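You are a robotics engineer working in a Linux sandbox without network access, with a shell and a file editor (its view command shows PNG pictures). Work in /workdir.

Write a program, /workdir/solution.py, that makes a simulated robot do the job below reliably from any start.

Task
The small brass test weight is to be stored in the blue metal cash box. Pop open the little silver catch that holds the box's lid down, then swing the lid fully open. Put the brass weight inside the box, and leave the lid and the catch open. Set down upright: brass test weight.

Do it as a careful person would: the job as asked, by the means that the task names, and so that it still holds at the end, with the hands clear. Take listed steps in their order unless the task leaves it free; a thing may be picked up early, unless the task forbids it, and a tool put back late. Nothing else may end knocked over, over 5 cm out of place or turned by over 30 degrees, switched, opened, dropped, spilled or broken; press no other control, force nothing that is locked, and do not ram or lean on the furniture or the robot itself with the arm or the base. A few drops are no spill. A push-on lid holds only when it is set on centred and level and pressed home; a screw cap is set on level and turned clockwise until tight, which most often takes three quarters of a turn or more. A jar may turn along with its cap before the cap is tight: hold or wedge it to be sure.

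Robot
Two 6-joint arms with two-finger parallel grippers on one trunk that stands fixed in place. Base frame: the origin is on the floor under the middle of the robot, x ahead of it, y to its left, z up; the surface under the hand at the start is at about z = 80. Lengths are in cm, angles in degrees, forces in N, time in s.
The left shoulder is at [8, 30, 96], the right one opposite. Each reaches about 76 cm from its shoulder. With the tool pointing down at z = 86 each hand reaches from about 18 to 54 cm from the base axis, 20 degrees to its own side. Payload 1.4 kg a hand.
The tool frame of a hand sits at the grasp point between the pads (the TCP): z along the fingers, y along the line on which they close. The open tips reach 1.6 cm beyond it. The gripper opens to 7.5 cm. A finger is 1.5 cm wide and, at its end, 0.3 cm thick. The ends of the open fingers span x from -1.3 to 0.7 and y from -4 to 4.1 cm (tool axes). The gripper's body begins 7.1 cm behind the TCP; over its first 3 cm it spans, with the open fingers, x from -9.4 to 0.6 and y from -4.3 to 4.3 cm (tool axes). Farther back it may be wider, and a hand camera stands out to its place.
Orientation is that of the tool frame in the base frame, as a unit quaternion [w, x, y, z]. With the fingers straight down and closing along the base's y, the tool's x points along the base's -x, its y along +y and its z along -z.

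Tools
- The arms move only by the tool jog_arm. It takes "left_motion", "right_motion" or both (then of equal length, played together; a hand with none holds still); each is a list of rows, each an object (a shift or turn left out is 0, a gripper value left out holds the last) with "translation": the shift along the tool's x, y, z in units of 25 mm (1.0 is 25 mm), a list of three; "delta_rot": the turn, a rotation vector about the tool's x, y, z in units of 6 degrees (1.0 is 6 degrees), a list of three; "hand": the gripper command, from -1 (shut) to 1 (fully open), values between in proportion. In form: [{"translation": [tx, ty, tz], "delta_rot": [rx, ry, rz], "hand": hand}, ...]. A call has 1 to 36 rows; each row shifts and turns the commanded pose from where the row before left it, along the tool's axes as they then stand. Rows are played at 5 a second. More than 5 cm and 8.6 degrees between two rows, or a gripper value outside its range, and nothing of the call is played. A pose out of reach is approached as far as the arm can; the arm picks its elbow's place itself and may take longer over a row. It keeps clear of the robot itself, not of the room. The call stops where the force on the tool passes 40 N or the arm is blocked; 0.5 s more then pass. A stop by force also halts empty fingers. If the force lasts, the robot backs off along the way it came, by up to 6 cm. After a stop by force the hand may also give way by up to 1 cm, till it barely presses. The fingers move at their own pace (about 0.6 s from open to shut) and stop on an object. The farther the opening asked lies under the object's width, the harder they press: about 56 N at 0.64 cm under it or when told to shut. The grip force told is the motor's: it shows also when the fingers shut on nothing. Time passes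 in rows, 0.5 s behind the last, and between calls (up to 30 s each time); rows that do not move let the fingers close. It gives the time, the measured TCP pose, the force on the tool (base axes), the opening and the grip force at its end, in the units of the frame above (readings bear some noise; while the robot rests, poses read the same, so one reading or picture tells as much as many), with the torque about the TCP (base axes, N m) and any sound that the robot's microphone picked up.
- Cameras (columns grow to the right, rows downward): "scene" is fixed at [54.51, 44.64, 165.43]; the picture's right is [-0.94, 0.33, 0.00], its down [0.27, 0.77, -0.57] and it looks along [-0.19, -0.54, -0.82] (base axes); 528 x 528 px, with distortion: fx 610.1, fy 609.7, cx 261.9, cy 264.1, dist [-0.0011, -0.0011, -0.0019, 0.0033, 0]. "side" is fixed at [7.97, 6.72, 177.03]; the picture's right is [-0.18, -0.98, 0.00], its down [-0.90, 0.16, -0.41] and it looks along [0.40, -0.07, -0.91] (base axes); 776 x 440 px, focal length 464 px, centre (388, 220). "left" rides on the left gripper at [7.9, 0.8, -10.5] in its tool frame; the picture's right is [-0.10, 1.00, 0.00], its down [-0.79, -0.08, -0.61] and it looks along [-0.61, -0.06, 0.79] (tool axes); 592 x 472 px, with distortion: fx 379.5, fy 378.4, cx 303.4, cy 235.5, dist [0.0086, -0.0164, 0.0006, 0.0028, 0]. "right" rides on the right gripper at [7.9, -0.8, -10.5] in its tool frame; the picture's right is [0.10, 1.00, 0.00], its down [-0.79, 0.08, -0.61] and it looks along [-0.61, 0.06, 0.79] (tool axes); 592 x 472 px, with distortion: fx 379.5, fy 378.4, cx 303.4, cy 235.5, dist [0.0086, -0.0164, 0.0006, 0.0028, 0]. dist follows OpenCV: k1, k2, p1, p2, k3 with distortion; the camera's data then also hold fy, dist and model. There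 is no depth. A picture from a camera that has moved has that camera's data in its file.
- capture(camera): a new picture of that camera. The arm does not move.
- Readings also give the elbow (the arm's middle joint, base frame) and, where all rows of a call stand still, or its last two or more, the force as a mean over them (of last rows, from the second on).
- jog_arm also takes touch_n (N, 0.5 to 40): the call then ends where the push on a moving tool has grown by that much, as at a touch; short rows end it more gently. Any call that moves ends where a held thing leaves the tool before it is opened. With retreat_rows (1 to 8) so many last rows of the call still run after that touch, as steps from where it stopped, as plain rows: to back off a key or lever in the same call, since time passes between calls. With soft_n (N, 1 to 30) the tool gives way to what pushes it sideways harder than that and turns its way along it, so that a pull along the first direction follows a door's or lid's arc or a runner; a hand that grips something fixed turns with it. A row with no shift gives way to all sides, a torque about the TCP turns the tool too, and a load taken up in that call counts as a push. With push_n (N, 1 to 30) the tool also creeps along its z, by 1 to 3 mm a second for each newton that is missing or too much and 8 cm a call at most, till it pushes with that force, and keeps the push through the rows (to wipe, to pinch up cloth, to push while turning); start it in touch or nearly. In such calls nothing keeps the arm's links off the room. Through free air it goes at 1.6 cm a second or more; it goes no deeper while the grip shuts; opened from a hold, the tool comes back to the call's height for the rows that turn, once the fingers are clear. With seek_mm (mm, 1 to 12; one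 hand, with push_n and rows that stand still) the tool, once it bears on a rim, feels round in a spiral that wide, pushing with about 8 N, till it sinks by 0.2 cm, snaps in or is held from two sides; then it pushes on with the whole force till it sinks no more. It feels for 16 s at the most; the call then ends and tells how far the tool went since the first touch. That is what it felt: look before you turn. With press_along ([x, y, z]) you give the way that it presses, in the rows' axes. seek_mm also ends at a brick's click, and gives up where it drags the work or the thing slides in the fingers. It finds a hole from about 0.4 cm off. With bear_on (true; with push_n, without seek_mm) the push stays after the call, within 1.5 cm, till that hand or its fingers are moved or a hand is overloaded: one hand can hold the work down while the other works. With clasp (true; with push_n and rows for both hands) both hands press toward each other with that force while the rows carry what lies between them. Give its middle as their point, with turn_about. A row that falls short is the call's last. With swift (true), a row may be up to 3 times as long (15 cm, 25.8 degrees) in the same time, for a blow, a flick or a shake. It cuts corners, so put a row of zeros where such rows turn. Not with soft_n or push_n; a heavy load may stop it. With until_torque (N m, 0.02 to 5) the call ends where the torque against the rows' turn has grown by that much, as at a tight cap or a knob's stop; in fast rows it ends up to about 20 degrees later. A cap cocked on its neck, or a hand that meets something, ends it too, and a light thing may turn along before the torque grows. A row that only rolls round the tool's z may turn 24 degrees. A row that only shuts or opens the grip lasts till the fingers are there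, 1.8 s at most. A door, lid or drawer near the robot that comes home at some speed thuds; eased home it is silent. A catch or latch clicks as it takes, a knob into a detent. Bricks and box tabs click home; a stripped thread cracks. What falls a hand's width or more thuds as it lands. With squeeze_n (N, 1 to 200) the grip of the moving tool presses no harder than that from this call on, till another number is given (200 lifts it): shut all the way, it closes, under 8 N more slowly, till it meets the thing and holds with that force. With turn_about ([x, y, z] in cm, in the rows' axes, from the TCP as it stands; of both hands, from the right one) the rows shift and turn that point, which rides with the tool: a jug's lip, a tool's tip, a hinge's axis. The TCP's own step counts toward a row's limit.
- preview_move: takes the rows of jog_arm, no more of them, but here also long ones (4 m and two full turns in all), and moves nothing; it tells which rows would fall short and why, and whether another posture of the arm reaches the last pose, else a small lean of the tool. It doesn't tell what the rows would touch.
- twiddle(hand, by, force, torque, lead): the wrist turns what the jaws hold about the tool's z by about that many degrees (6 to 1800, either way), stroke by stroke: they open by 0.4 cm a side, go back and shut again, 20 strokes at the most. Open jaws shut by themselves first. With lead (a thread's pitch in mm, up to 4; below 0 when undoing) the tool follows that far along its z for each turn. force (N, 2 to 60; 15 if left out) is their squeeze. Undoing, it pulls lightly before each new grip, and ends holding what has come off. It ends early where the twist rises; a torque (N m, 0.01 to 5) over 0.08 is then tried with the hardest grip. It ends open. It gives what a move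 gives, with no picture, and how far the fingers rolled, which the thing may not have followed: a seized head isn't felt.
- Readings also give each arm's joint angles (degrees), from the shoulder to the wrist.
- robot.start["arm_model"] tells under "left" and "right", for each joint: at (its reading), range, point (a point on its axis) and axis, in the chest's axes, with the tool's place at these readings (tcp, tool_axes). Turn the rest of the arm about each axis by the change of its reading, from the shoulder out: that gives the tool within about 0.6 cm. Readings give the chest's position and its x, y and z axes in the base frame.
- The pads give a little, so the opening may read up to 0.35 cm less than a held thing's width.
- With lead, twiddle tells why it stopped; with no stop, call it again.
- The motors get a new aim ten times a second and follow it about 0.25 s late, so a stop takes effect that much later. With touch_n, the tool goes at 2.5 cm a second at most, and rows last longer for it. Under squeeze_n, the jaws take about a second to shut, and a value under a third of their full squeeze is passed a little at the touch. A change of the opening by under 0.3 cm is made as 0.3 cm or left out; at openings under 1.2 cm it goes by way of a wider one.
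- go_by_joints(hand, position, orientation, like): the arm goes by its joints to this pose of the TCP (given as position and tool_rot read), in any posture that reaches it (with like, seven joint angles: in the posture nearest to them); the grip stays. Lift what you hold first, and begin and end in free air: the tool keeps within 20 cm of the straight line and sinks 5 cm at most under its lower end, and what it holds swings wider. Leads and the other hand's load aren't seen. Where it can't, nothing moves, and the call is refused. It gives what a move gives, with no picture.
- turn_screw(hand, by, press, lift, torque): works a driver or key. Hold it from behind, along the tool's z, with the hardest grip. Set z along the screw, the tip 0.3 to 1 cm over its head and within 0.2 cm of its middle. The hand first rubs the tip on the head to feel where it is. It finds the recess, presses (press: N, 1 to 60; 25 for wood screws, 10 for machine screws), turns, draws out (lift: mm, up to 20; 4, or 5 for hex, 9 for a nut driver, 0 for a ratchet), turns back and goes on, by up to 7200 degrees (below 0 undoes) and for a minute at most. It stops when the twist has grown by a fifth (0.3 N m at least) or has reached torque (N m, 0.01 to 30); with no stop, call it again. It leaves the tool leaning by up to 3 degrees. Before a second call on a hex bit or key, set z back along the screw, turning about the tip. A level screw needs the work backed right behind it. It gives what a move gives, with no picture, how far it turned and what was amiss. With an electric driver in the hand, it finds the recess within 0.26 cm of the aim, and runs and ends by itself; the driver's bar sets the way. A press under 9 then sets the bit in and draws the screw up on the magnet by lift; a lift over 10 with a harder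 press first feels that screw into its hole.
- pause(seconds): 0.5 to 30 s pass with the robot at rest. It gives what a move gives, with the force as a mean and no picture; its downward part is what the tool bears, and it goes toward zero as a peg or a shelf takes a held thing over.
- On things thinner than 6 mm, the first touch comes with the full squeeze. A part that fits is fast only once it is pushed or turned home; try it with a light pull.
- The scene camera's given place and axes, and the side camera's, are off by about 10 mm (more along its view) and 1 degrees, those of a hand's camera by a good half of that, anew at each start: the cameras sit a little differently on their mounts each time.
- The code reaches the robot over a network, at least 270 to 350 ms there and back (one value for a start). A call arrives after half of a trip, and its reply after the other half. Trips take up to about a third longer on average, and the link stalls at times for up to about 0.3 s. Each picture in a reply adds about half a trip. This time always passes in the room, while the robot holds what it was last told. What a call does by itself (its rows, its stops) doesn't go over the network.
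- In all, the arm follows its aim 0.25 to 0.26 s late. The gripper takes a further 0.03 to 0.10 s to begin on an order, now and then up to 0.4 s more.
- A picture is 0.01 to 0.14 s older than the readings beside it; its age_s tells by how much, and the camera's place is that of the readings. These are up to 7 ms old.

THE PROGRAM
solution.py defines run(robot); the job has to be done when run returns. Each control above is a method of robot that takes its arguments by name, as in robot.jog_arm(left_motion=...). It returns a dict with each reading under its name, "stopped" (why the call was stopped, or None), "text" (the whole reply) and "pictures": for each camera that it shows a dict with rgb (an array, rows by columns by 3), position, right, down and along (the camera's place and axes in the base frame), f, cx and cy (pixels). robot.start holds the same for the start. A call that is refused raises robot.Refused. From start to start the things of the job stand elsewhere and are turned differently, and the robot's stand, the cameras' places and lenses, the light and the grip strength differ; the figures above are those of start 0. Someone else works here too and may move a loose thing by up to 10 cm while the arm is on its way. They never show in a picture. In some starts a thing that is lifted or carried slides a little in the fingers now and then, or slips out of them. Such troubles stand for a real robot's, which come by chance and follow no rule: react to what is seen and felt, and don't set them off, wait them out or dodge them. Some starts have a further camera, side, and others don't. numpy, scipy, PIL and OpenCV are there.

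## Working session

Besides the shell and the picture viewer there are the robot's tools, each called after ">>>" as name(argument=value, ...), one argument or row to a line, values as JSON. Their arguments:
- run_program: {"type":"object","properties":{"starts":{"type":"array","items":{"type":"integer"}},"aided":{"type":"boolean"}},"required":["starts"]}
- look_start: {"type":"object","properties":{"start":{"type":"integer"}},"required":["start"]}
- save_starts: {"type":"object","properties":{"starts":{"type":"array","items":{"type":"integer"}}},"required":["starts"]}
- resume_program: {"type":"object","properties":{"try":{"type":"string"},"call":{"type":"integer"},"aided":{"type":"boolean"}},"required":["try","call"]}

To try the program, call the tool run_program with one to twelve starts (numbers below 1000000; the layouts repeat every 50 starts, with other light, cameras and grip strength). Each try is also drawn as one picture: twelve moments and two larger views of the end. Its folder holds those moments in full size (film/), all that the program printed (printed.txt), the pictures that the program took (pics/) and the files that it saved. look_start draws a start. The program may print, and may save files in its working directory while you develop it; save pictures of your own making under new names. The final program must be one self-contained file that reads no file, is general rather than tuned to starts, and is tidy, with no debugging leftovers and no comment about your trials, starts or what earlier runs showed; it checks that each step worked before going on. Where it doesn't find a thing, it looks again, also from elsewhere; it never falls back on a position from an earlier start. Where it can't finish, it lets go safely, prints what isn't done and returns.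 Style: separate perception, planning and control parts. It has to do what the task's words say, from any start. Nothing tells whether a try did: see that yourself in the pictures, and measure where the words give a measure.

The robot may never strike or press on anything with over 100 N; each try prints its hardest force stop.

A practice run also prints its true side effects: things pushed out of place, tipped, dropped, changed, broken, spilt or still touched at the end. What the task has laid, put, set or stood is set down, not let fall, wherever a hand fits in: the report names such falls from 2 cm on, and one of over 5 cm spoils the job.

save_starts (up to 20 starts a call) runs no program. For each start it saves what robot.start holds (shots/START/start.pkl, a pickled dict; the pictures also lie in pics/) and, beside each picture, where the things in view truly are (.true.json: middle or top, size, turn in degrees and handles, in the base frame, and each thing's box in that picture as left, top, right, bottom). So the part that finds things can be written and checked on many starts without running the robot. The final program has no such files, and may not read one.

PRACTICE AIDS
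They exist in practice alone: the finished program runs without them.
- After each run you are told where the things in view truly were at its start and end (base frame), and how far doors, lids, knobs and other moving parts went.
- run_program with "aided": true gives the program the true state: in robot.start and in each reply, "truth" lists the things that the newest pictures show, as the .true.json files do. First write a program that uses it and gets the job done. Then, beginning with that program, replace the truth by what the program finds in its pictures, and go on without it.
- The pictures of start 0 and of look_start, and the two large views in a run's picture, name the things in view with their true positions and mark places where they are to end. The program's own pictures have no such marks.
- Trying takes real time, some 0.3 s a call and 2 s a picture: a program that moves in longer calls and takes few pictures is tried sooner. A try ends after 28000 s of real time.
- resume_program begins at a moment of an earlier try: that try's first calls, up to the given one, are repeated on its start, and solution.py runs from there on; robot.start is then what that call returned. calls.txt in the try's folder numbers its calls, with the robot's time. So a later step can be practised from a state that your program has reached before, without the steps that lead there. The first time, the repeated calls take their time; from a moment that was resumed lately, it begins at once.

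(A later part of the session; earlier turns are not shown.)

```bash
cd /workdir; cat src/c_planning.py src/d_catch.py
```

```text
# ======================================================================================
# Planning
# ======================================================================================

CHEST = Block((-12, -42, 70), (14, 42, 88))
DOWN = np.diag([-1.0, 1.0, -1.0])
HOPELESS = -1000.0


def attitude(numbers):
    """Tool rotations from a tilt away from straight down (two numbers) and a roll."""
    numbers = np.asarray(numbers, float)
    return rotation(numbers[..., :3] * (1, 1, 0)) @ DOWN @ turn(Z, numbers[..., 2])


def scatter(count, *ranges):
    low, high = np.array(ranges, float).T
    return np.random.default_rng(count).uniform(low, high, (count, len(ranges)))


def evolve(judge, seeds, spread, rounds=6, size=240):
    """Improves the best of the seeds by random changes. Returns the best numbers and their score."""
    random = np.random.default_rng(0)
    crowd, scores = seeds, judge(seeds)
    for number in range(rounds):
        best = np.argsort(-scores)[:max(3, size // (6 + 4 * number))]
        changes = random.normal(size=(size, crowd.shape[1])) * spread * 0.15 ** (number / rounds)
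        children = crowd[random.choice(best, size)] + changes * (random.random(changes.shape) < 0.6)
        crowd, scores = np.r_[crowd[best], children], np.r_[scores[best], judge(children)]
    return crowd[scores.argmax()], scores.max()


def reward(slack, plenty):
    """0 for plenty of slack, -1 for none, and steeply less where slack is missing."""
    share = np.minimum(np.asarray(slack, float) / plenty, 1.0)
    return np.where(share > 0, -(1 - share) ** 2, -1 + 20 * share)


def reachable_first(room, judge, limit=600):
    """Scores from a costly judge, which only gets the indices of some candidates that are within reach."""
    scores = HOPELESS + room
    chosen = np.flatnonzero(room > 0)[:limit]
    if len(chosen):
        scores[chosen] = np.maximum(judge(chosen), HOPELESS / 2)
    return scores


class Space:
    """What an arm has to keep clear of: the counter, some blocks, and the other arm's spheres."""

    def __init__(self, blocks, spheres=None):
        self.blocks, self.spheres = tuple(blocks), spheres

    def plus(self, blocks):
        return Space(self.blocks + tuple(blocks), self.spheres)

    def distance(self, points):
        gaps = points[..., 2] - TABLE
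        for block in self.blocks + (CHEST,):
            gaps = np.minimum(gaps, block.distance(points))
        if self.spheres is not None:
            centres, radii = self.spheres
            flat = points.reshape(-1, 3)
            near = np.flatnonzero(((flat > centres.min(0) - 14) & (flat < centres.max(0) + 14)).all(-1))
            apart = np.full(len(flat), 8.0)
            apart[near] = (cdist(flat[near], centres) - radii).min(-1, initial=8.0)
            gaps = np.minimum(gaps, apart.reshape(gaps.shape))
        return gaps

    def gaps(self, arm, q, width):
        """Clearance of the fingers, and of the rest of the arm."""
        centres, radii = arm.spheres(q, width)
        return split_gaps(self.distance(centres), radii)


def split_gaps(distances, radii):
    fingers = int((radii == 0).sum())
    return distances[..., :fingers].min(-1), (distances[..., fingers:] - radii[fingers:]).min(-1)


def shop_blocks(depth, box):
    """Where the shop's own things stand: tall ones along the back of the counter, low ones nearer on the left."""
    back = max(depth + 16.5, apply(box, BODY.corners())[:, 0].max() + 5.0)
    return [Block((back, -150, 70), (200, 150, 200)), Block((depth + 6.0, box[1, 3] + 15.0, 70), (200, 150, 89))]


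def stand_off(arm, box, hover, space, width, distance=4.5):
    """The shift, in the box's frame, that takes a pose farthest into the open."""
    shifts = distance * unit(scatter(200, (-1, 1), (-1, 1), (-0.2, 1)))
    q, room = arm.solve(box @ shifted(hover, shifts[:, None] * np.array([[0.15], [0.4], [0.7], [1.0]])))
    gaps = np.minimum(*space.gaps(arm, q, width))
    return shifts[(gaps[:, -1] + 3 * np.minimum(gaps.min(-1), 1.0) + np.minimum(room.min(-1), 3.0)).argmax()]


def plan_route(arm, start, goal, space, width, load=None, margin=3.0):
    """Tool poses on a smooth, free way between two joint vectors, or None.

    `load` holds the spheres of what is carried, in the tool's frame.
    """
    def curve(bends, count):
        t = np.linspace(0, 1, count)[:, None]
        bends = bends.reshape(-1, 2, 1, 6)
        return start + t * (goal - start) + 4 * t * (1 - t) * ((1 - t) * bends[:, 0] + t * bends[:, 1])

    def clearance(q):
        gaps = np.minimum(*space.gaps(arm, q, width))
        if load is not None:
            gaps = np.minimum(gaps, (space.distance(apply(arm.tool(q), load[:, :3])) - load[:, 3]).min(-1))
        return gaps

    first, last = clearance(np.array([start, goal]))

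    def rate(bends, count):
        q = curve(bends, count)
        steps = norm(np.diff(arm.tool(q)[..., :3, 3], axis=-2)) + 0.05 * norm(np.diff(q, axis=-2))
        gone = np.c_[np.zeros(len(q)), np.cumsum(steps, -1)]
        need = np.minimum(margin, np.minimum(first + 0.25 * gone, last + 0.25 * (gone[:, -1:] - gone)))
        room = np.minimum(q - arm.limits[:, 0], arm.limits[:, 1] - q).min(-1)
        room = np.minimum(room, 0.3 * (q[..., 2] - arm.straight))
        room = room - np.minimum(2.0, np.minimum(room[:, :1], room[:, -1:]))
        return np.minimum(np.minimum(clearance(q) - need, room).min(-1), 0.0), gone[:, -1]

    def judge(bends):
        missing, length = rate(bends, 22)
        return 40 * missing - length

    bends = np.zeros(12)
    if rate(bends, 60)[0][0] < -0.1:
        spread = np.tile([25.0, 35.0, 30.0, 35.0, 30.0, 20.0], 2)
        random = np.random.default_rng(2)
        seeds = (np.tile(random.normal(size=(300, 6)), 2) + 0.5 * random.normal(size=(300, 12))) * spread
        bends, _ = evolve(judge, seeds * random.uniform(0.2, 1.0, (300, 1)), 0.4 * spread, rounds=7, size=70)
    missing, length = rate(bends, 80)
    if missing[0] < -0.4 * margin:
        return None
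    return arm.tool(curve(bends, max(2, math.ceil(length[0] / 0.7)))[0, 1:])


def in_sight(lens, cameras, points, hiders, width):
    """For camera poses (n) and points (m): whether each shows, clear of the picture's edge and the fingers."""
    pixels = lens.project(points, inverse(cameras))
    seen = lens.shows(pixels) & ((pixels > 25) & (pixels < lens.size - 25)).all(-1)
    for block in hiders:
        seen &= ~block.hides(cameras[:, None, :3, 3], points)
    return seen


def plan_look(arm, now, lens, mount, points, distance, space, width, hiders=(), margin=5.0, steep=0.0):
    """Joints from which the hand camera sees the points from about a distance, and the share that it sees."""
    middle = points.mean(0)

    def cameras_of(numbers):
        R = attitude(numbers) @ mount[:3, :3]
        ray = unit(np.c_[numbers[:, 4:6], np.ones(len(numbers))])
        return holding(R, ray * numbers[:, 3:4], middle)

    def judge(numbers):
        cameras = cameras_of(numbers)
        q, room = arm.solve(cameras @ inverse(mount))

        def score(chosen):
            seen = in_sight(lens, cameras[chosen], points, hiders, width).mean(-1)
            gaps = np.minimum(*space.gaps(arm, q[chosen], width))
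            upright = unit(cameras[chosen, :3, 3] - middle)[:, 2]
            return (6 * seen + reward(gaps - margin, 2.0) + 0.5 * reward(room[chosen] - 3, 10.0) + steep * upright
                    - 4 * np.log(np.maximum(numbers[chosen, 3], 1) / distance) ** 2 - 0.003 * norm(q[chosen] - now))
        return reachable_first(room, score)

    seeds = scatter(6000, (-85, 85), (-95, 60), (-180, 180), (0.8 * distance, 1.6 * distance), (-0.4, 0.4), (-0.45, 0.1))
    numbers, score = evolve(judge, seeds, np.array([12, 12, 20, 4, 0.12, 0.12]))
    camera = cameras_of(numbers[None])
    q, room = arm.solve(camera[0] @ inverse(mount))
    if room < 1 or min(space.gaps(arm, q, width)) < margin - 1:
        return None, 0.0, HOPELESS
    return q, in_sight(lens, camera, points, hiders, width).mean(), score


# ---- The catch ----

class CatchModel:
    """Tells how far fingers that move past the shut box turn its catch."""

    ANGLES = np.linspace(0.0, CATCH_OPEN, 31)
    LOW, CELL, SHAPE = np.array([-5.0, -11.0, 2.6]), 0.1, np.array([72, 36, 66])
    LONGEST_JUMP = 6

    def __init__(self):
        cells = self.LOW + self.CELL * grid(*[np.arange(n) + 0.5 for n in self.SHAPE])
        self.blocked = np.zeros(len(cells), np.int32)
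        for bit, angle in enumerate(self.ANGLES):
            for block in CATCH:
                self.blocked[block.moved(catch_frame(angle)).distance(cells) < 0] |= 1 << bit
        self.blocked[np.minimum(SHUT_BOX.distance(cells), PIN.distance(cells)) < 0] = (1 << len(self.ANGLES)) - 1

    def push(self, angle, rotations, places):
        """The catch's angle after each of the places (..., steps, 3) of the TCP, and whether the tool gets there."""
        skin = np.rint(SKIN @ np.swapaxes(rotations, -1, -2) / self.CELL).astype(np.int32)
        places = np.floor((places - self.LOW) / self.CELL).astype(np.int32)
        index = np.full(places.shape[:-2], round(angle / self.ANGLES[1]))
        going, angles, reached = np.ones(index.shape, bool), [], []
        for step in range(places.shape[-2]):
            cell = 0
            for axis, size in enumerate(self.SHAPE):
                cell = cell * int(size) + np.clip(skin[..., axis] + places[..., step, axis, None], 0, int(size) - 1)
            free = (~np.bitwise_or.reduce(self.blocked[cell], -1) & ((1 << len(self.ANGLES)) - 1)) >> index
            jump = np.log2(np.maximum(free & -free, 1)).astype(int)
            going = going & (free > 0) & (jump <= (self.LONGEST_JUMP if step else 0))
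            index = index + jump * going
            angles.append(self.ANGLES[index])
            reached.append(going)
        return np.stack(angles, -1), np.stack(reached, -1)

    def follow(self, angle, poses):
        """The catch's angle after the tool has gone through some poses."""
        for T in np.concatenate([line(A, B, 0.15) for A, B in zip(poses, poses[1:])]):
            cells = np.clip((apply(T, SKIN) - self.LOW) / self.CELL, 0, self.SHAPE - 1).astype(int)
            blocked = self.blocked[np.ravel_multi_index(cells.T, self.SHAPE)]
            blocked = np.bitwise_or.reduce(blocked[blocked != (1 << len(self.ANGLES)) - 1])
            index = round(angle / self.ANGLES[1])
            free = [k for k in range(index, len(self.ANGLES)) if not blocked >> k & 1] + [len(self.ANGLES) - 1]
            if free[0] - index <= self.LONGEST_JUMP:
                angle = self.ANGLES[free[0]]
        return angle


class Stroke:
    """A straight push of the shut fingers on the catch, in the box's frame."""

    def __init__(self, side, start, way, length, angle, score):
        self.side, self.start, self.way, self.length, self.angle, self.score = side, start, way, length, angle, score
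        self.hover = shifted(start, -HOVER * way)


HOVER = 1.5
WOBBLES = 0.2 * np.r_[[np.zeros(3)], grid((-1, 1), (-1, 1), (-1, 1))]


def plan_stroke(model, arm, box, angle, space, now):
    """The push that turns the catch farthest from this angle, even if the fingers are a little off."""
    travel = np.arange(-2.1, 4.0, 0.15)

    def strokes(numbers):
        return holding(box[:3, :3].T @ attitude(numbers), TIP, numbers[:, 3:6]), unit(numbers[:, 6:])

    def outcome(T, way):
        places = T[:, None, None, :3, 3] + WOBBLES[:, None] + travel[:, None] * way[:, None, None]
        angles, reached = model.push(angle, T[:, None, :3, :3], places)
        useful = np.where(reached & (angles < angles[..., -1:]), travel + 0.15, travel[0]).max(-1)
        return angles, np.minimum(np.quantile(useful, 0.8, axis=1) + 0.2, travel[-1])

    def judge(numbers):
        T, way = strokes(numbers)
        room = np.minimum(*(arm.solve(box @ shifted(T, s * way))[1] for s in (travel[0] - HOVER, 1.0)))

        def score(chosen):
            angles, end = outcome(T[chosen], way[chosen])
            marks = np.stack([np.full(len(chosen), travel[0] - HOVER), end + 0.5], 1)
            q, ends = arm.solve(box @ shifted(T[chosen, None], marks[..., None] * way[chosen, None]))
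            fingers, rest = space.gaps(arm, q, 0.0)
            strain = np.maximum(np.diff(angles) - 5.5, 0).sum(-1).mean(-1)
            return ((angles[..., -1].mean(-1) - 0.15 * strain) / 4 - way[chosen, 2]
                    + 2 * reward(np.minimum(ends.min(-1), room[chosen]) - 2, 8.0)
                    + 2 * reward(rest.min(-1) - 0.7, 1.5) + 2 * reward(fingers[:, 0] - 0.5, 1.0)
                    - 0.006 * norm(q[:, 0] - now))
        return reachable_first(room - 2, score, 700)

    random = np.random.default_rng(0)
    turns = scatter(30000, (-75, 75), (-85, 45), (-180, 180))
    pointing = attitude(turns)[:, :, 2] @ box[:3, :3]
    turns, pointing = turns[pointing[:, 1] > -0.6], pointing[pointing[:, 1] > -0.6]
    results = []
    for spot in ((0.6, -8.6, 8.7), (0.4, -9.9, 6.1)):
        spots = at(catch_frame(angle), spot) + 0.35 * random.normal(size=turns.shape)
        slope = np.radians(random.uniform(0.5 * angle, 50 + 0.6 * angle, len(turns)))
        ways = np.c_[-np.cos(slope), np.minimum(pointing[:, 1], 0) * np.sin(slope), -np.sin(slope)]
        seeds = np.c_[turns, spots, unit(ways) + 0.12 * random.normal(size=turns.shape)]
        results.append(evolve(judge, seeds, np.array([10, 10, 20] + [0.35] * 3 + [0.15] * 3), rounds=8, size=130))
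    numbers, score = max(results, key=lambda result: result[1])
    T, way = strokes(numbers[None])
    angles, end = outcome(T, way)
    return Stroke(arm.side, shifted(T[0], travel[0] * way[0]), way[0], end[0] - travel[0], angles[0, :, -1], score)
```

```bash
cd /workdir; cat src/e_lid.py src/g_control.py
```

```text
# ---- The lid ----

SWING_END = 102.0
PAD = np.array([(x, 0.0, z) for z in np.arange(TIP[2], -1.5, -0.15)
                for x in np.arange(FINGER_BACK, np.interp(-z, -FINGER[:, 0], FINGER[:, 1]) - 0.05, -0.15)])


class Swing:
    """A way to open the lid, in the box's frame.

    The tool goes from `hover` to path[0], along the path and on to `leave`. With an `opening`,
    it pinches the tab, which is then `held` wide; without, its shut fingers lift the lid by the pin.
    """

    def __init__(self, side, hover, path, angles, leave, opening, held, score):
        self.side, self.hover, self.path, self.angles, self.leave = side, hover, path, angles, leave
        self.opening, self.held, self.score = opening, held, score


def swing_gaps(arm, q, width, box, angles, space):
    """Clearance of the fingers from the lid and from all else, and of the rest of the arm from anything."""
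    centres, radii = arm.spheres(q, width)
    fingers, rest = split_gaps(space.distance(centres), radii)
    on_lid, beside_lid = split_gaps(LID.distance(apply(inverse(box @ lid_frame(angles)), centres)), radii)
    return on_lid, fingers, np.minimum(rest, beside_lid)


def plan_pinch(arm, box, space, now):
    """The best way to swing the lid by its tab: held by its faces, or by its ends, about which it can turn."""
    def swings(numbers, spin, angles):
        by_ends = spin % 180 != 0
        R = turn(Z, spin) @ rotation(numbers[:, :3] * (1, 0, 1)) @ DOWN @ turn(Y, numbers[:, 1])
        heights = PAD @ R[:, 2].T
        heights -= heights.min(0)
        weights = np.clip((1.6 - heights) / 0.3, 0, 1)
        weights /= weights.sum(0)
        local = weights.T @ PAD
        spot = np.c_[TAB.middle[0] + np.clip(numbers[:, 3], -1.6, 1.6) * (not by_ends),
                     np.full(len(R), TAB.middle[1]), TAB.low[2] + 0.4 + (weights * heights).sum(0)]
        share = angles / SWING_END
        pivot = (numbers[:, 4:5] * share + numbers[:, 5:6] * 4 * share * (1 - share)) * by_ends
        path = lid_frame(angles) @ holding(turn(X, pivot) @ R[:, None], local[:, None], spot[:, None])
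        hover = shifted(path[:, 0], 3.0 * unit(Z - R[:, :, 2]))
        leave = path[:, -1] @ pose(p=-4.0 * Z)
        return np.concatenate([hover[:, None], path, leave[:, None]], 1), pivot

    def judge_of(spin, held, opening):
        angles = np.linspace(0, SWING_END, 9)

        def judge(numbers):
            path, pivot = swings(numbers, spin, angles)
            q, room = arm.solve(box @ path)

            def score(chosen):
                lids = np.r_[0, angles, LID_OPEN]
                on_lid, fingers, rest = swing_gaps(arm, q[chosen], held, box, lids, space)
                askew = norm(numbers[chosen][:, [0, 2]])
                return (2 * reward(room[chosen].min(-1) - 1.5, 8.0) + 2 * reward(rest.min(-1) - 0.7, 1.8)
                        + reward(np.minimum(on_lid, fingers).min(-1) + 0.05, 0.3) - (askew / 9) ** 2
                        - 0.008 * np.abs(np.diff(pivot[chosen])).sum(-1) - 0.001 * norm(q[chosen, 0] - now))
            return reachable_first(room.min(-1) - 1.5, score, 250)
        return judge

    best = None
    for spin, held, opening in ((0, 0.8, 3.4), (180, 0.8, 3.4), (90, 5.0, FULL_WIDTH), (270, 5.0, FULL_WIDTH)):
        seeds = scatter(1500, (-5, 5), (-70, 70), (-5, 5), (-1.6, 1.6), (-10, 110), (-20, 20))
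        numbers, score = evolve(judge_of(spin, held, opening), seeds, np.array([3, 8, 3, 0.8, 12, 8]), size=70)
        if best is None or score > best.score:
            angles = np.linspace(0, SWING_END, 52)
            path = swings(numbers[None], spin, angles)[0][0]
            best = Swing(arm.side, path[0], path[1:-1], angles, path[-1], opening, held, score)
    return best


def lid_resting_on(points):
    """The angle at which the lid rests on points (..., n, 3), and how far under it they reach."""
    y, z = HINGE[1] - points[..., 1], points[..., 2] - HINGE[2]
    radius = np.hypot(y, z)
    depth = np.minimum(HINGE[1] - LID.low[1] - radius, LID.high[0] - np.abs(points[..., 0]))
    angles = np.degrees(np.arctan2(z, y) + (HINGE[2] - LID.low[2]) / np.maximum(radius, 1.0))
    return np.where(depth > 0, angles, 0.0).max(-1), depth.max(-1)


def plan_prise(arm, box, catch, space, now):
    """The best way to lift the lid with the fingertips under its pin, slip under its edge and push it over."""
    tips = np.r_[SKIN[::3], finger_points(0.0)[:, :3]]
    catch_blocks = [block.moved(catch_frame(catch)) for block in CATCH]

    def swings(numbers, steps):
        """Steps from -2 to -1 lift the pin, on to 0 they slip under the lid, and on to 1 they swing it."""
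        R = box[:3, :3].T @ attitude(numbers)
        skin = (SKIN - TIP) @ np.swapaxes(R, -1, -2)
        tip = np.c_[numbers[:, 3], BODY.low[1] - 0.05 - skin[..., 1].max(-1), np.zeros(len(R))]
        skin = skin + tip[:, None]
        under = np.minimum(PIN.high[0] + 0.15 - np.abs(skin[..., 0]), skin[..., 1] - PIN.low[1] + 0.2)
        tip[:, 2] = PIN.low[2] - 0.45 - np.where(under > 0, skin[..., 2], 0.0).max(-1)
        radius = np.hypot(HINGE[1] - tip[:, 1:2], tip[:, 2:] - HINGE[2])
        first = np.degrees(np.arctan2(tip[:, 2:] - HINGE[2], HINGE[1] - tip[:, 1:2]))
        lifted = np.clip(numbers[:, 4:5], 2.0, 9.0)
        slipped, share = np.clip(steps + 1, 0, 1), np.clip(steps, 0, 1)
        spins = (numbers[:, None, 7:10] * share[:, None] + numbers[:, None, 10:13] * (4 * share * (1 - share))[:, None])
        R = rotation(spins) @ R[:, None]
        x = tip[:, :1] + numbers[:, 5:6] * share
        radius = radius - numbers[:, 6:7] * slipped

        def poses(last):
            polar = np.radians(first + (lifted - first) * np.clip(steps + 2, 0, 1) + 8.0 * slipped
                               + (last - lifted - 8.0) * share)
            return holding(R, TIP, np.stack([x, HINGE[1] - radius * np.cos(polar), HINGE[2] + radius * np.sin(polar)], -1))

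        path = poses(2 * SWING_END - lid_resting_on(apply(poses(SWING_END)[:, -1], tips))[0][:, None])
        hover = shifted(path[:, 0], -3.0 * Y)
        leave = shifted(path[:, -1], 3.5 * unit(-path[:, -1, :3, 2] - Y))
        return np.concatenate([hover[:, None], path, leave[:, None]], 1), skin

    steps = np.array([-2, -1, -0.67, -0.33, 0, 0.15, 0.3, 0.5, 0.7, 0.85, 1.0])

    def judge(numbers):
        path, skin = swings(numbers, steps)
        q, room = arm.solve(box @ path)

        def score(chosen):
            angles, depth = lid_resting_on(apply(path[chosen], tips))
            angles[:, 2] = np.clip(numbers[chosen, 4], 2.0, 9.0)
            angles[:, -1] = LID_OPEN
            _, fingers, rest = swing_gaps(arm, q[chosen], 0.0, box, angles, space)
            near = apply(path[chosen, :2], SKIN)
            beside = np.min([block.distance(near) for block in catch_blocks], 0).min((-1, -2))
            overlap = np.min([np.minimum(0.9 - np.abs(skin[chosen, :, 0] + shift), skin[chosen, :, 1] - PIN.low[1]).max(-1)
                              for shift in (-0.7, 0.7)], 0)
            slope = np.degrees(np.arcsin(-path[chosen, 1, 2, 2]))
            ahead = np.diff(angles[:, 2:-1]).min(-1)
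            return (2 * reward(room[chosen].min(-1) - 1.5, 8.0) + 2 * reward(rest.min(-1) - 0.7, 1.8)
                    + reward(fingers[:, 3:].min(-1), 0.6) + 2 * reward(beside + 0.2, 0.7) + 2 * reward(overlap - 0.3, 0.55)
                    + 2 * reward(depth[:, 5:-1].min(-1) - 1.5, 1.2) + reward(ahead + 0.5, 1.0)
                    - (np.maximum(slope - 5, 0) / 20) ** 2 - 0.004 * norm(numbers[chosen, 7:])
                    - 0.02 * np.abs(numbers[chosen, 5]) - 0.001 * norm(q[chosen, 0] - now))
        return reachable_first(room.min(-1) - 1.5, score, 400)

    turns = scatter(120000, (-100, 100), (-100, 100), (-180, 180))
    R = attitude(turns)
    turns = turns[(np.abs(R[:, 2, 2] + 0.25) < 0.3) & (R[:, :, 2] @ box[:3, 1] > -0.1) & (np.abs(R[:, 2, 1]) > 0.6)]
    turns = turns[arm.solve(holding(attitude(turns), TIP, at(box, (0, -8.5, 6.5))))[1] > 1.5][:1200]
    if not len(turns):
        return None
    seeds = np.c_[turns, scatter(len(turns), (-0.5, 0.8), (4, 7), (-8, 8), (2.5, 4), *[(-25, 25)] * 3, *[(-4, 4)] * 3)]
    spread = np.array([6, 6, 10, 0.3, 1, 2, 0.4] + [10] * 3 + [5] * 3)
    numbers, score = evolve(judge, seeds, spread, rounds=12, size=110)
    path = swings(numbers[None], np.r_[np.linspace(-2, 0, 13)[:-1], np.linspace(0, 1, 41)])[0][0]
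    return Swing(arm.side, path[0], path[1:-1], lid_resting_on(apply(path[1:-1], tips))[0], path[-1], 0.0, 0.0, score)


# ======================================================================================
# Control
# ======================================================================================

class Failed(Exception):
    """A step did not work."""


class Hand:
    """Moves one arm. Poses are true ones, as far as the tracker knows the errors of the readings."""

    # How far friction makes each joint trail its command.
    SLACK = np.array([0.22, 0.5, 0.4, 0.35, 0.45, 0.3])

    def __init__(self, robot, side, tracker):
        self.robot, self.side, self.tracker, self.nominal = robot, side, tracker, tracker.arms[side]
        self.read(robot.start)
        self.aim, self.sag, self.opening = self.joints.copy(), np.zeros(6), FULL_WIDTH

    def read(self, reply):
        w, x, y, z = reply[self.side + "_tool_rot"]
        self.reading = pose(Rotation.from_quat([x, y, z, w]).as_matrix(), reply[self.side + "_position"])
        self.joints, self.width = self.nominal.solve(self.reading)[0], reply[self.side + "_width"]

    @property
    def arm(self):
        return self.tracker.arm(self.side)

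    @property
    def pose(self):
        return self.arm.tool(self.joints)

    def play(self, joints, opening=None, **options):
        """Commands the joint vectors, one a row. Raises Failed where the robot stops the move."""
        limits = self.nominal.limits + (0.3, -0.3)
        limits[2, 0] = self.nominal.straight + 4.0
        self.opening = self.opening if opening is None else opening
        rows, last = [], self.nominal.tool(self.aim)
        for q in np.clip(joints, limits[:, 0], limits[:, 1]):
            for T in line(last, self.nominal.tool(q), 4.8, 8.3):
                step, last = inverse(last) @ T, T
                rows.append({"translation": (step[:3, 3] / 2.5).tolist(), "hand": 2 * self.opening / FULL_WIDTH - 1,
                             "delta_rot": (rotation_vector(step[:3, :3]) / 6).tolist()})
            self.aim = q
        for first in range(0, len(rows), 36):
            reply = self.robot.jog_arm(**{self.side + "_motion": rows[first:first + 36]}, **options)
            self.read(reply)
            if reply["stopped"]:
                self.aim = self.joints + self.sag
                raise Failed(f"the {self.side} arm was stopped: {reply['stopped']}")

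    def follow(self, poses, pace=3.5, **options):
        """Goes along closely spaced poses, at most `pace` a row, gently at both ends."""
        path = np.r_[[self.joints], self.arm.solve(np.asarray(poses))[0]]
        tools = self.nominal.tool(path)
        steps = inverse(tools[:-1]) @ tools[1:]
        effort = np.maximum(norm(steps[:, :3, 3]) / pace, norm(rotation_vector(steps[:, :3, :3])) / min(7.5, 3 * pace))
        effort = np.r_[0.0, np.cumsum(effort + 1e-6)]
        time = np.linspace(0, 1, math.ceil(1.35 * effort[-1]) + 1)
        marks = effort[-1] * (time - 0.3 * np.sin(2 * np.pi * time) / (2 * np.pi))
        path = np.stack([np.interp(marks, effort, joint) for joint in path.T], -1)
        lead, aims = np.clip(self.aim - self.joints - self.sag, -self.SLACK, self.SLACK), []
        for before, q in zip(path, path[1:]):
            lead = np.clip(lead + 3 * (q - before), -self.SLACK, self.SLACK)
            aims.append(q + lead + self.sag)
        self.play(aims, **options)

    def move(self, target, pace=1.5, **options):
        self.follow(line(self.pose, target, 0.5), pace, **options)

    def aim_for(self, goal):
        """The command that brings the joints from rest to a goal near by."""
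        error, lead = goal - self.joints, self.aim - self.joints - self.sag
        way = np.sign(error) * (np.abs(error) > 0.15)
        lead = np.where((way != 0) & (way * lead < 0.6 * self.SLACK), 0.6 * way * self.SLACK, lead)
        return goal + np.clip(lead, -3.5 * self.SLACK, 3.5 * self.SLACK) + self.sag

    def miss(self, target):
        return at(target, TIP) - at(self.pose, TIP)

    def settle(self, target, tolerance=0.13, tries=5):
        """Works the fingertips onto a pose near by. Returns how far off they stay."""
        for _ in range(tries):
            if norm(self.miss(target)) < tolerance:
                break
            self.play([self.aim_for(self.arm.solve(target)[0])])
        return norm(self.miss(target))

    def push(self, start, way, length, give, step=0.45):
        """Goes along a line step by step, till its end or till the hand trails by `give`. Returns the poses passed."""
        passed, side_step, travel = [self.pose], np.zeros(3), 0.0
        lead = np.clip(self.aim - self.joints - self.sag, -self.SLACK, self.SLACK)
        before = self.joints
        while True:
            gone = -self.miss(start) @ way
            if gone > length - 0.08 or travel - gone > give:
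                return np.array(passed)
            side_step = np.clip(side_step + 0.5 * (self.miss(start) + gone * way), -0.5, 0.5)
            travel += np.clip(length - gone, 0.25, step)
            q = self.arm.solve(shifted(start, travel * way + side_step))[0]
            lead, before = np.clip(lead + 3 * (q - before), -self.SLACK, self.SLACK), q
            self.play([q + lead + self.sag])
            passed.append(self.pose)

    def grip(self, opening, **options):
        self.play([self.aim] * 2, opening, **options)


class Job:
    """The steps of the job, and what is known of the things."""

    def __init__(self, robot):
        self.robot, pictures = robot, robot.start["pictures"]
        self.tracker = Tracker({side: Arm(robot.start, side) for side in SIDES},
                               {name: camera_pose(picture) for name, picture in pictures.items() if name not in SIDES})
        self.hands = {side: Hand(robot, side, self.tracker) for side in SIDES}
        self.catch_model = CatchModel()
        self.catch, self.lid, self.weight, self.depth = 0.0, 0.0, None, None
        self.lenses, self.parked = {}, {}

    @property
    def box(self):
        return self.tracker.box()

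    # ---- Moving about ----

    def space(self, side, lid=True):
        """The obstacles for one arm, with or without the lid."""
        blocks = (BODY,) if self.lid < 1 or not lid else WALLS
        blocks += tuple(block.moved(catch_frame(self.catch)) for block in (HOOK_ARM, HOOK_BAR, WING))
        if lid:
            blocks += tuple(block.moved(lid_frame(self.lid)) for block in (LID, TAB))
        blocks = [block.moved(self.box) for block in blocks]
        if self.weight is not None:
            blocks.append(WEIGHT.moved(self.weight))
        other = self.hands[SIDES[side == "left"]]
        centres, radii = other.arm.spheres(other.joints, FULL_WIDTH)
        keep = (radii > 0) | (np.arange(len(radii)) % 6 == 0)
        return Space(blocks + shop_blocks(self.depth, self.box), (centres[keep], radii[keep] + 2.0))

    def travel(self, hand, goal, pace=3.5, load=None):
        """Takes an arm to a joint vector on a free way."""
        for margin in (3.5, 2.0):
            route = plan_route(hand.arm, hand.joints, goal, self.space(hand.side), hand.width, load, margin)
            if route is not None:
                return hand.follow(route, pace)
        raise Failed(f"no free way for the {hand.side} arm")

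    def park(self, hand):
        if norm(hand.joints - self.parked[hand.side]) > 6:
            self.travel(hand, self.parked[hand.side])

    def use(self, side):
        """The hand of that side, with the other one out of its way."""
        self.park(self.hands[SIDES[side == "left"]])
        return self.hands[side]

    # ---- Looking ----

    def view(self, name):
        """A new picture, with the robot masked out."""
        view = View(self.robot.capture(camera=name)["pictures"][name], name)
        own = self.hands.get(name)
        back = inverse(self.tracker.camera(name, own and own.joints))
        for hand in self.hands.values():
            if hand is own:
                view.cover_hand(self.tracker.mounts[name], hand.width)
            else:
                centres, radii = hand.arm.spheres(hand.joints, hand.width)
                view.cover_spheres(apply(back, centres), radii + 1.0)
        return view

    def get_ready(self):
        """Lifts both hands out of the way and finds where their cameras sit."""
        for side, hand in self.hands.items():
            views = [View(self.robot.start["pictures"][side], side)]
            mount = inverse(hand.reading) @ views[0].frame
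            outward = np.sign(hand.pose[1, 3])
            raised = shifted(hand.pose, 9.0 * Z)
            rest = pose(turn(Z, 25.0 * outward) @ turn(Y, -15.0) @ DOWN, (29.0, 42.0 * outward, 103.0))
            for target in (raised, rest):
                hand.move(target, 3.5)
                views.append(View(self.robot.capture(camera=side)["pictures"][side], side))
            self.tracker.mounts[side] = calibrate_mount(views, mount, hand.width)[0]
            self.lenses[side], self.parked[side] = views[-1], hand.joints

    def lens(self, hand):
        lens = self.lenses[hand.side]
        lens.free[:] = 1
        lens.cover_hand(self.tracker.mounts[hand.side], hand.width)
        return lens

    def find_box(self):
        """Looks for the box anywhere with the fixed cameras."""
        views = [self.view(name) for name in self.tracker.fixed]
        found = [search_box(view, self.tracker.camera(view.name), self.lid) for view in views]
        box, fit = max(found, key=lambda pair: pair[1].quality)
        if not fit.is_good():
            raise Failed("the box was not found")
        self.tracker.put_box(box)
        fits = [(view, self.tracker.observe(view, None, (self.lid,))[0]) for view in views]
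        if self.lid < 1 and sum(facing_evidence(view, fit.relative) for view, fit in fits if fit.is_good()) < 0:
            self.tracker.state[2] += 180.0

    def see_box(self, hand, lids=None, doubt=(0.1, 0.1, 0.3)):
        """Looks at the box from where the hand is. Returns the picture and the fit."""
        view = self.view(hand.side)
        details = (TAB,) + ((HOOK_BAR, WING) if self.catch == 0 else ()) if self.lid == 0 and not lids else ()
        for spread in (doubt, (1.5, 1.5, 4.0), (5.0, 5.0, 12.0)):
            fit, lid = self.tracker.observe(view, hand.joints, lids or (self.lid,), details, spread)
            if fit.is_good():
                self.lid = lid
                break
        return view, fit

    def look_at(self, hand, points, distance, near=None, margin=4.0, steep=0.5):
        """Takes a hand to where its camera sees some points."""
        hiders = [block.moved(self.box).grown(-0.2) for block in box_blocks(self.lid)]
        goal, seen, _ = plan_look(hand.arm, hand.joints if near is None else near, self.lens(hand),
                                  self.tracker.mounts[hand.side], points, distance, self.space(hand.side), hand.width,
                                  hiders, margin, steep)
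        if goal is None:
            raise Failed(f"the {hand.side} hand has no place to look from")
        self.travel(hand, goal)

    def survey_box(self, hand, near=None, lids=None):
        corners = np.r_[grid((-12, 0, 12), (-8, 8), (8.1,)), [(0, -9, 8.5), (0, -9, 8.5), (0, -10, 6)]]
        self.look_at(hand, apply(self.box, corners), 28.0, near)
        view, fit = self.see_box(hand, lids)
        if not fit.is_good():
            raise Failed("the box is not where it was")
        return view, fit

    def approach(self, hand, hover, lift):
        """Takes a hand to a pose in the box's frame by way of one `lift` away from it, looking at the box from both."""
        box = self.box
        self.travel(hand, hand.arm.solve(box @ shifted(hover, lift))[0])
        self.see_box(hand)
        if norm(apply(self.box, BODY.corners()) - apply(box, BODY.corners())).max() > 1.5:
            raise Failed("the box has moved")
        hand.move(self.box @ hover)
        return self.see_box(hand)

    # ---- The catch ----

    def best_stroke(self, sides):
        strokes = [plan_stroke(self.catch_model, self.hands[side].arm, self.box, self.catch, self.space(side),
                               self.hands[side].joints) for side in sides]
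        return max(strokes, key=lambda stroke: stroke.score)

    def push_catch(self, hand, stroke, give):
        lift = stand_off(hand.arm, self.box, stroke.hover, self.space(hand.side), 0.0)
        self.approach(hand, stroke.hover, lift)
        start, way = self.box @ stroke.start, self.box[:3, :3] @ stroke.way
        hand.move(start, 0.7)
        hand.settle(start)
        passed = inverse(self.box) @ hand.push(start, way, stroke.length + 0.15, give)
        self.catch = self.catch_model.follow(self.catch, passed)
        hand.move(self.box @ stroke.hover, 1.0)
        self.see_box(hand, doubt=(0.4, 0.4, 1.0))
        hand.move(self.box @ shifted(stroke.hover, lift))
        self.see_box(hand)

    def open_catch(self):
        stroke = self.best_stroke(SIDES)
        hand = self.use(stroke.side)
        self.survey_box(hand, hand.arm.solve(self.box @ stroke.hover)[0])
        hand.grip(0.0, squeeze_n=15)
        for attempt in range(4):
            stroke = self.best_stroke([hand.side])
            self.push_catch(hand, stroke, 1.2)
            if self.catch > 76:
                break

    # ---- The lid ----

    def swings(self, sides):
        found = []
        for side in sides:
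            hand, space = self.hands[side], self.space(side, lid=False)
            found += [plan_pinch(hand.arm, self.box, space, hand.joints),
                      plan_prise(hand.arm, self.box, self.catch, space, hand.joints)]
        return sorted((swing for swing in found if swing), key=lambda swing: -swing.score)

    def swing_lid(self, hand, swing):
        hand.grip(swing.opening, squeeze_n=12)
        lift = stand_off(hand.arm, self.box, swing.hover, self.space(hand.side), swing.opening)
        self.approach(hand, swing.hover, lift)
        box = self.box
        hand.settle(box @ swing.hover, 0.2, 3)
        if swing.opening:
            hand.move(box @ swing.path[0], 0.8)
            hand.settle(box @ swing.path[0], 0.2)
            hand.grip(0.0, squeeze_n=12)
            if abs(hand.width - swing.held) > 0.45:
                raise Failed("the tab was missed")
        else:
            way = (box @ swing.path[0] - box @ swing.hover)[:3, 3]
            hand.push(box @ swing.hover, unit(way), norm(way), 0.5)
            for part in (swing.path[:7], swing.path[7:13]):
                hand.follow(box @ part, 0.5)
                hand.settle(box @ part[-1], 0.25, 2)
        first = 0 if swing.opening else 13
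        for part in np.array_split(swing.path[first:], 5):
            hand.follow(box @ part, 1.2)
        hand.settle(box @ swing.path[-1], 0.3, 2)
        hand.grip(swing.opening)
        self.lid = LID_OPEN
        hand.move(box @ swing.leave)

    def open_lid(self):
        swing = self.swings(SIDES)[0]
        hand = self.use(swing.side)
        if hand.side not in self.tracker.last_joints:
            self.survey_box(hand, hand.arm.solve(self.box @ swing.hover)[0])
            swing = self.swings([hand.side])[0]
        self.swing_lid(hand, swing)
        self.survey_box(hand, lids=(0.0, LID_OPEN))
```

```bash
cd /workdir; cat dev/wrap.py dev/x2.py dev/lib.py mont.py
```

```text
import pickle, time as _time, traceback
np.set_printoptions(suppress=True,precision=2,linewidth=200)
DEV={'truth':{},'views':[],'t':0}
def _things(r):
    t=r.get('truth')
    if t is None: return {}
    return {k['name']:k for k in (t['things'] if isinstance(t,dict) else t)}
class Spy:
    def __init__(s,robot): s.r=robot;s.start=robot.start;s.Refused=robot.Refused;DEV['truth'].update(_things(robot.start));s.n=0
    def __getattr__(s,name):
        def call(**kw):
            r=getattr(s.r,name)(**kw);s.n+=1;DEV['n']=s.n;DEV['truth'].update(_things(r));DEV['t']=r.get('time',DEV['t'])
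            for l in r['text'].split('\n'):
                if 'heard' in l: print('   ',l)
            return r
        return call
def tbox():
    T=DEV['truth']
    y=np.array(T['float box lid']['pivot'][:2])-T['float box catch']['pivot'][:2]
    return pose(turn(Z,math.degrees(math.atan2(y[1],y[0]))-90),[*T['float box']['centre'][:2],80])
def tstate():
    T=DEV['truth']
    if not T: return ''
    g=lambda n,k:T.get(n,{}).get(k)
    return f"T[c{g('float box catch','now')} l{g('float box lid','now')} b{g('float box','centre')} {g('float box','yaw')}/{g('float box','tilt')} w{g('brass test weight','centre')}/{g('brass test weight','tilt')}]"
def trace(cls,name,fn):
    old=getattr(cls,name)
    def new(self,*a,**k):
        r=old(self,*a,**k)
        m=fn(self,r,*a,**k)
        if m: print(f"#{DEV.get('n')} {DEV['t']:.0f}s {name}",m)
        return r
    setattr(cls,name,new)
def tip_in_box(h): return at(inverse(h.tracker.box())@h.pose,TIP)
if VERBOSE>1:
    trace(Hand,'play',lambda s,r,*a,**k:f"{s.side[0]} tip{tip_in_box(s)} lag{s.tracker.box()[:3,:3].T@(s.pose-s.arm.tool(s.aim))[:3,3]} w{s.width} {tstate()}")
def _see(s,r,hand,*a,**k):
    view,fit=r
    DEV['views'].append(dict(n=DEV['n'],pic=dict(rgb=view.rgb,f=view.focal[0],fy=view.focal[1],cx=view.centre[0],cy=view.centre[1],dist=view.distortion,right=view.frame[:3,0],down=view.frame[:3,1],along=view.frame[:3,2],position=view.frame[:3,3]),free=np.packbits(view.free),name=view.name,rel=fit.relative,good=fit.is_good(),truth=copy.deepcopy(DEV['truth']),lid=s.lid,catch=s.catch))
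    return f"sup{fit.support:.2f} con{fit.contrast:.2f} ch{fit.change} sd{np.sqrt(np.diag(fit.covariance))[:3]} box{s.tracker.state[:3]} lid{s.lid}"
trace(Job,'see_box',_see)
trace(Job,'best_stroke',lambda s,p,*a:f"{p.side} {p.score:.1f} {p.angle.round()} tip{at(p.start,TIP)} way{p.way} len{p.length:.1f} z{p.start[:3,2]} x{p.start[:3,0]}")
trace(Job,'push_catch',lambda s,r,*a:f"catch {s.catch:.0f} {tstate()}")
trace(Job,'swings',lambda s,r,*a:' '.join(f"{p.side[0]} w{p.held} {p.score:.1f};" for p in r))
trace(Job,'swing_lid',lambda s,r,*a:tstate())
trace(Job,'find_box',lambda s,r,*a:f"{s.tracker.state[:3]} {tstate()}")
def run(robot):
    robot=Spy(robot);job=Job(robot)
    try:
        job.get_ready();job.find_box()
        w=DEV['truth']['brass test weight']['centre'];job.weight=pose(p=(w[0],w[1],80));job.depth=max(w[0],job.box[0,3])
        job.open_catch();job.open_lid()
    except Exception: traceback.print_exc(file=__import__('sys').stdout)
    print(tstate())
    pickle.dump(DEV['views'],open('views.pkl','wb'))
import sys,pickle,json,glob,os,time; sys.path.insert(0,'/workdir'); sys.path.insert(0,'/workdir/dev')
os.environ.setdefault('OMP_NUM_THREADS','1'); os.environ.setdefault('OPENBLAS_NUM_THREADS','1')
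for _f in sorted(glob.glob('/workdir/src/*.py')): exec(compile(open(_f).read(),_f,'exec'))
from mont import mont
np.set_printoptions(suppress=True,precision=2,linewidth=200)
def load_start(s):
    st=pickle.load(open(f'/workdir/shots/{s}/start.pkl','rb'));T={}
    for f in glob.glob(f'/workdir/shots/{s}/pics/*.true.json'):
        for t in json.load(open(f))['things']: T[t['name']]=t
    return st,T
def true_box(T):
    y=np.array(T['float box lid']['pivot'][:2])-T['float box catch']['pivot'][:2]
    return pose(turn(Z,math.degrees(math.atan2(y[1],y[0]))-90),[*T['float box']['centre'][:2],80])
def read_pose(r,h):
    w,x,y,z=r[h+'_tool_rot']; return pose(Rotation.from_quat([x,y,z,w]).as_matrix(),r[h+'_position'])
def show(view,T=None,blocks=(),k=1,mask=True):
    im=cv2.resize((255*(view.rgb[...,::-1]/255)**.75).astype(np.uint8),None,fx=k,fy=k,interpolation=cv2.INTER_CUBIC)
    if mask: cv2.drawContours(im,[c*k for c in cv2.findContours(1-view.free,cv2.RETR_LIST,cv2.CHAIN_APPROX_NONE)[0]],-1,(0,0,255),1)
    if T is not None:
        o=block_outline(blocks,inverse(T)[:3,3],.4)
        for u,r in zip(view.project(o.points,T),o.rim): cv2.circle(im,tuple(int((v+.5)*k) for v in u),1,(0,255,255) if r else (0,255,0),-1)
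    return im
import cv2, numpy as np, sys
def mont(files, cols, out, scale=1.0, labels=None):
    ims=[cv2.imread(f) if isinstance(f,str) else f for f in files]
    h=max(i.shape[0] for i in ims); w=max(i.shape[1] for i in ims)
    rows=(len(ims)+cols-1)//cols
    M=np.zeros((rows*h,cols*w,3),np.uint8)
    for k,i in enumerate(ims):
        i=i.copy()
        if labels: cv2.putText(i,str(labels[k]),(5,22),0,0.7,(0,255,255),2)
        M[k//cols*h:k//cols*h+i.shape[0],k%cols*w:k%cols*w+i.shape[1]]=i
    if scale!=1: M=cv2.resize(M,None,fx=scale,fy=scale,interpolation=cv2.INTER_AREA if scale<1 else cv2.INTER_CUBIC)
    cv2.imwrite(out,M)
if __name__=='__main__':
    for a in range(0,30,9):
        ss=[s for s in range(a+1,a+10) if s<30]
        if ss: mont([f'shots/{s}/pics/000_scene.png' for s in ss],3,f'v/scene{a}.png',labels=ss)
    mont([f'shots/{s}/pics/000_side.png' for s in range(1,7)],2,f'v/side0.png',labels=list(range(1,7)))
```

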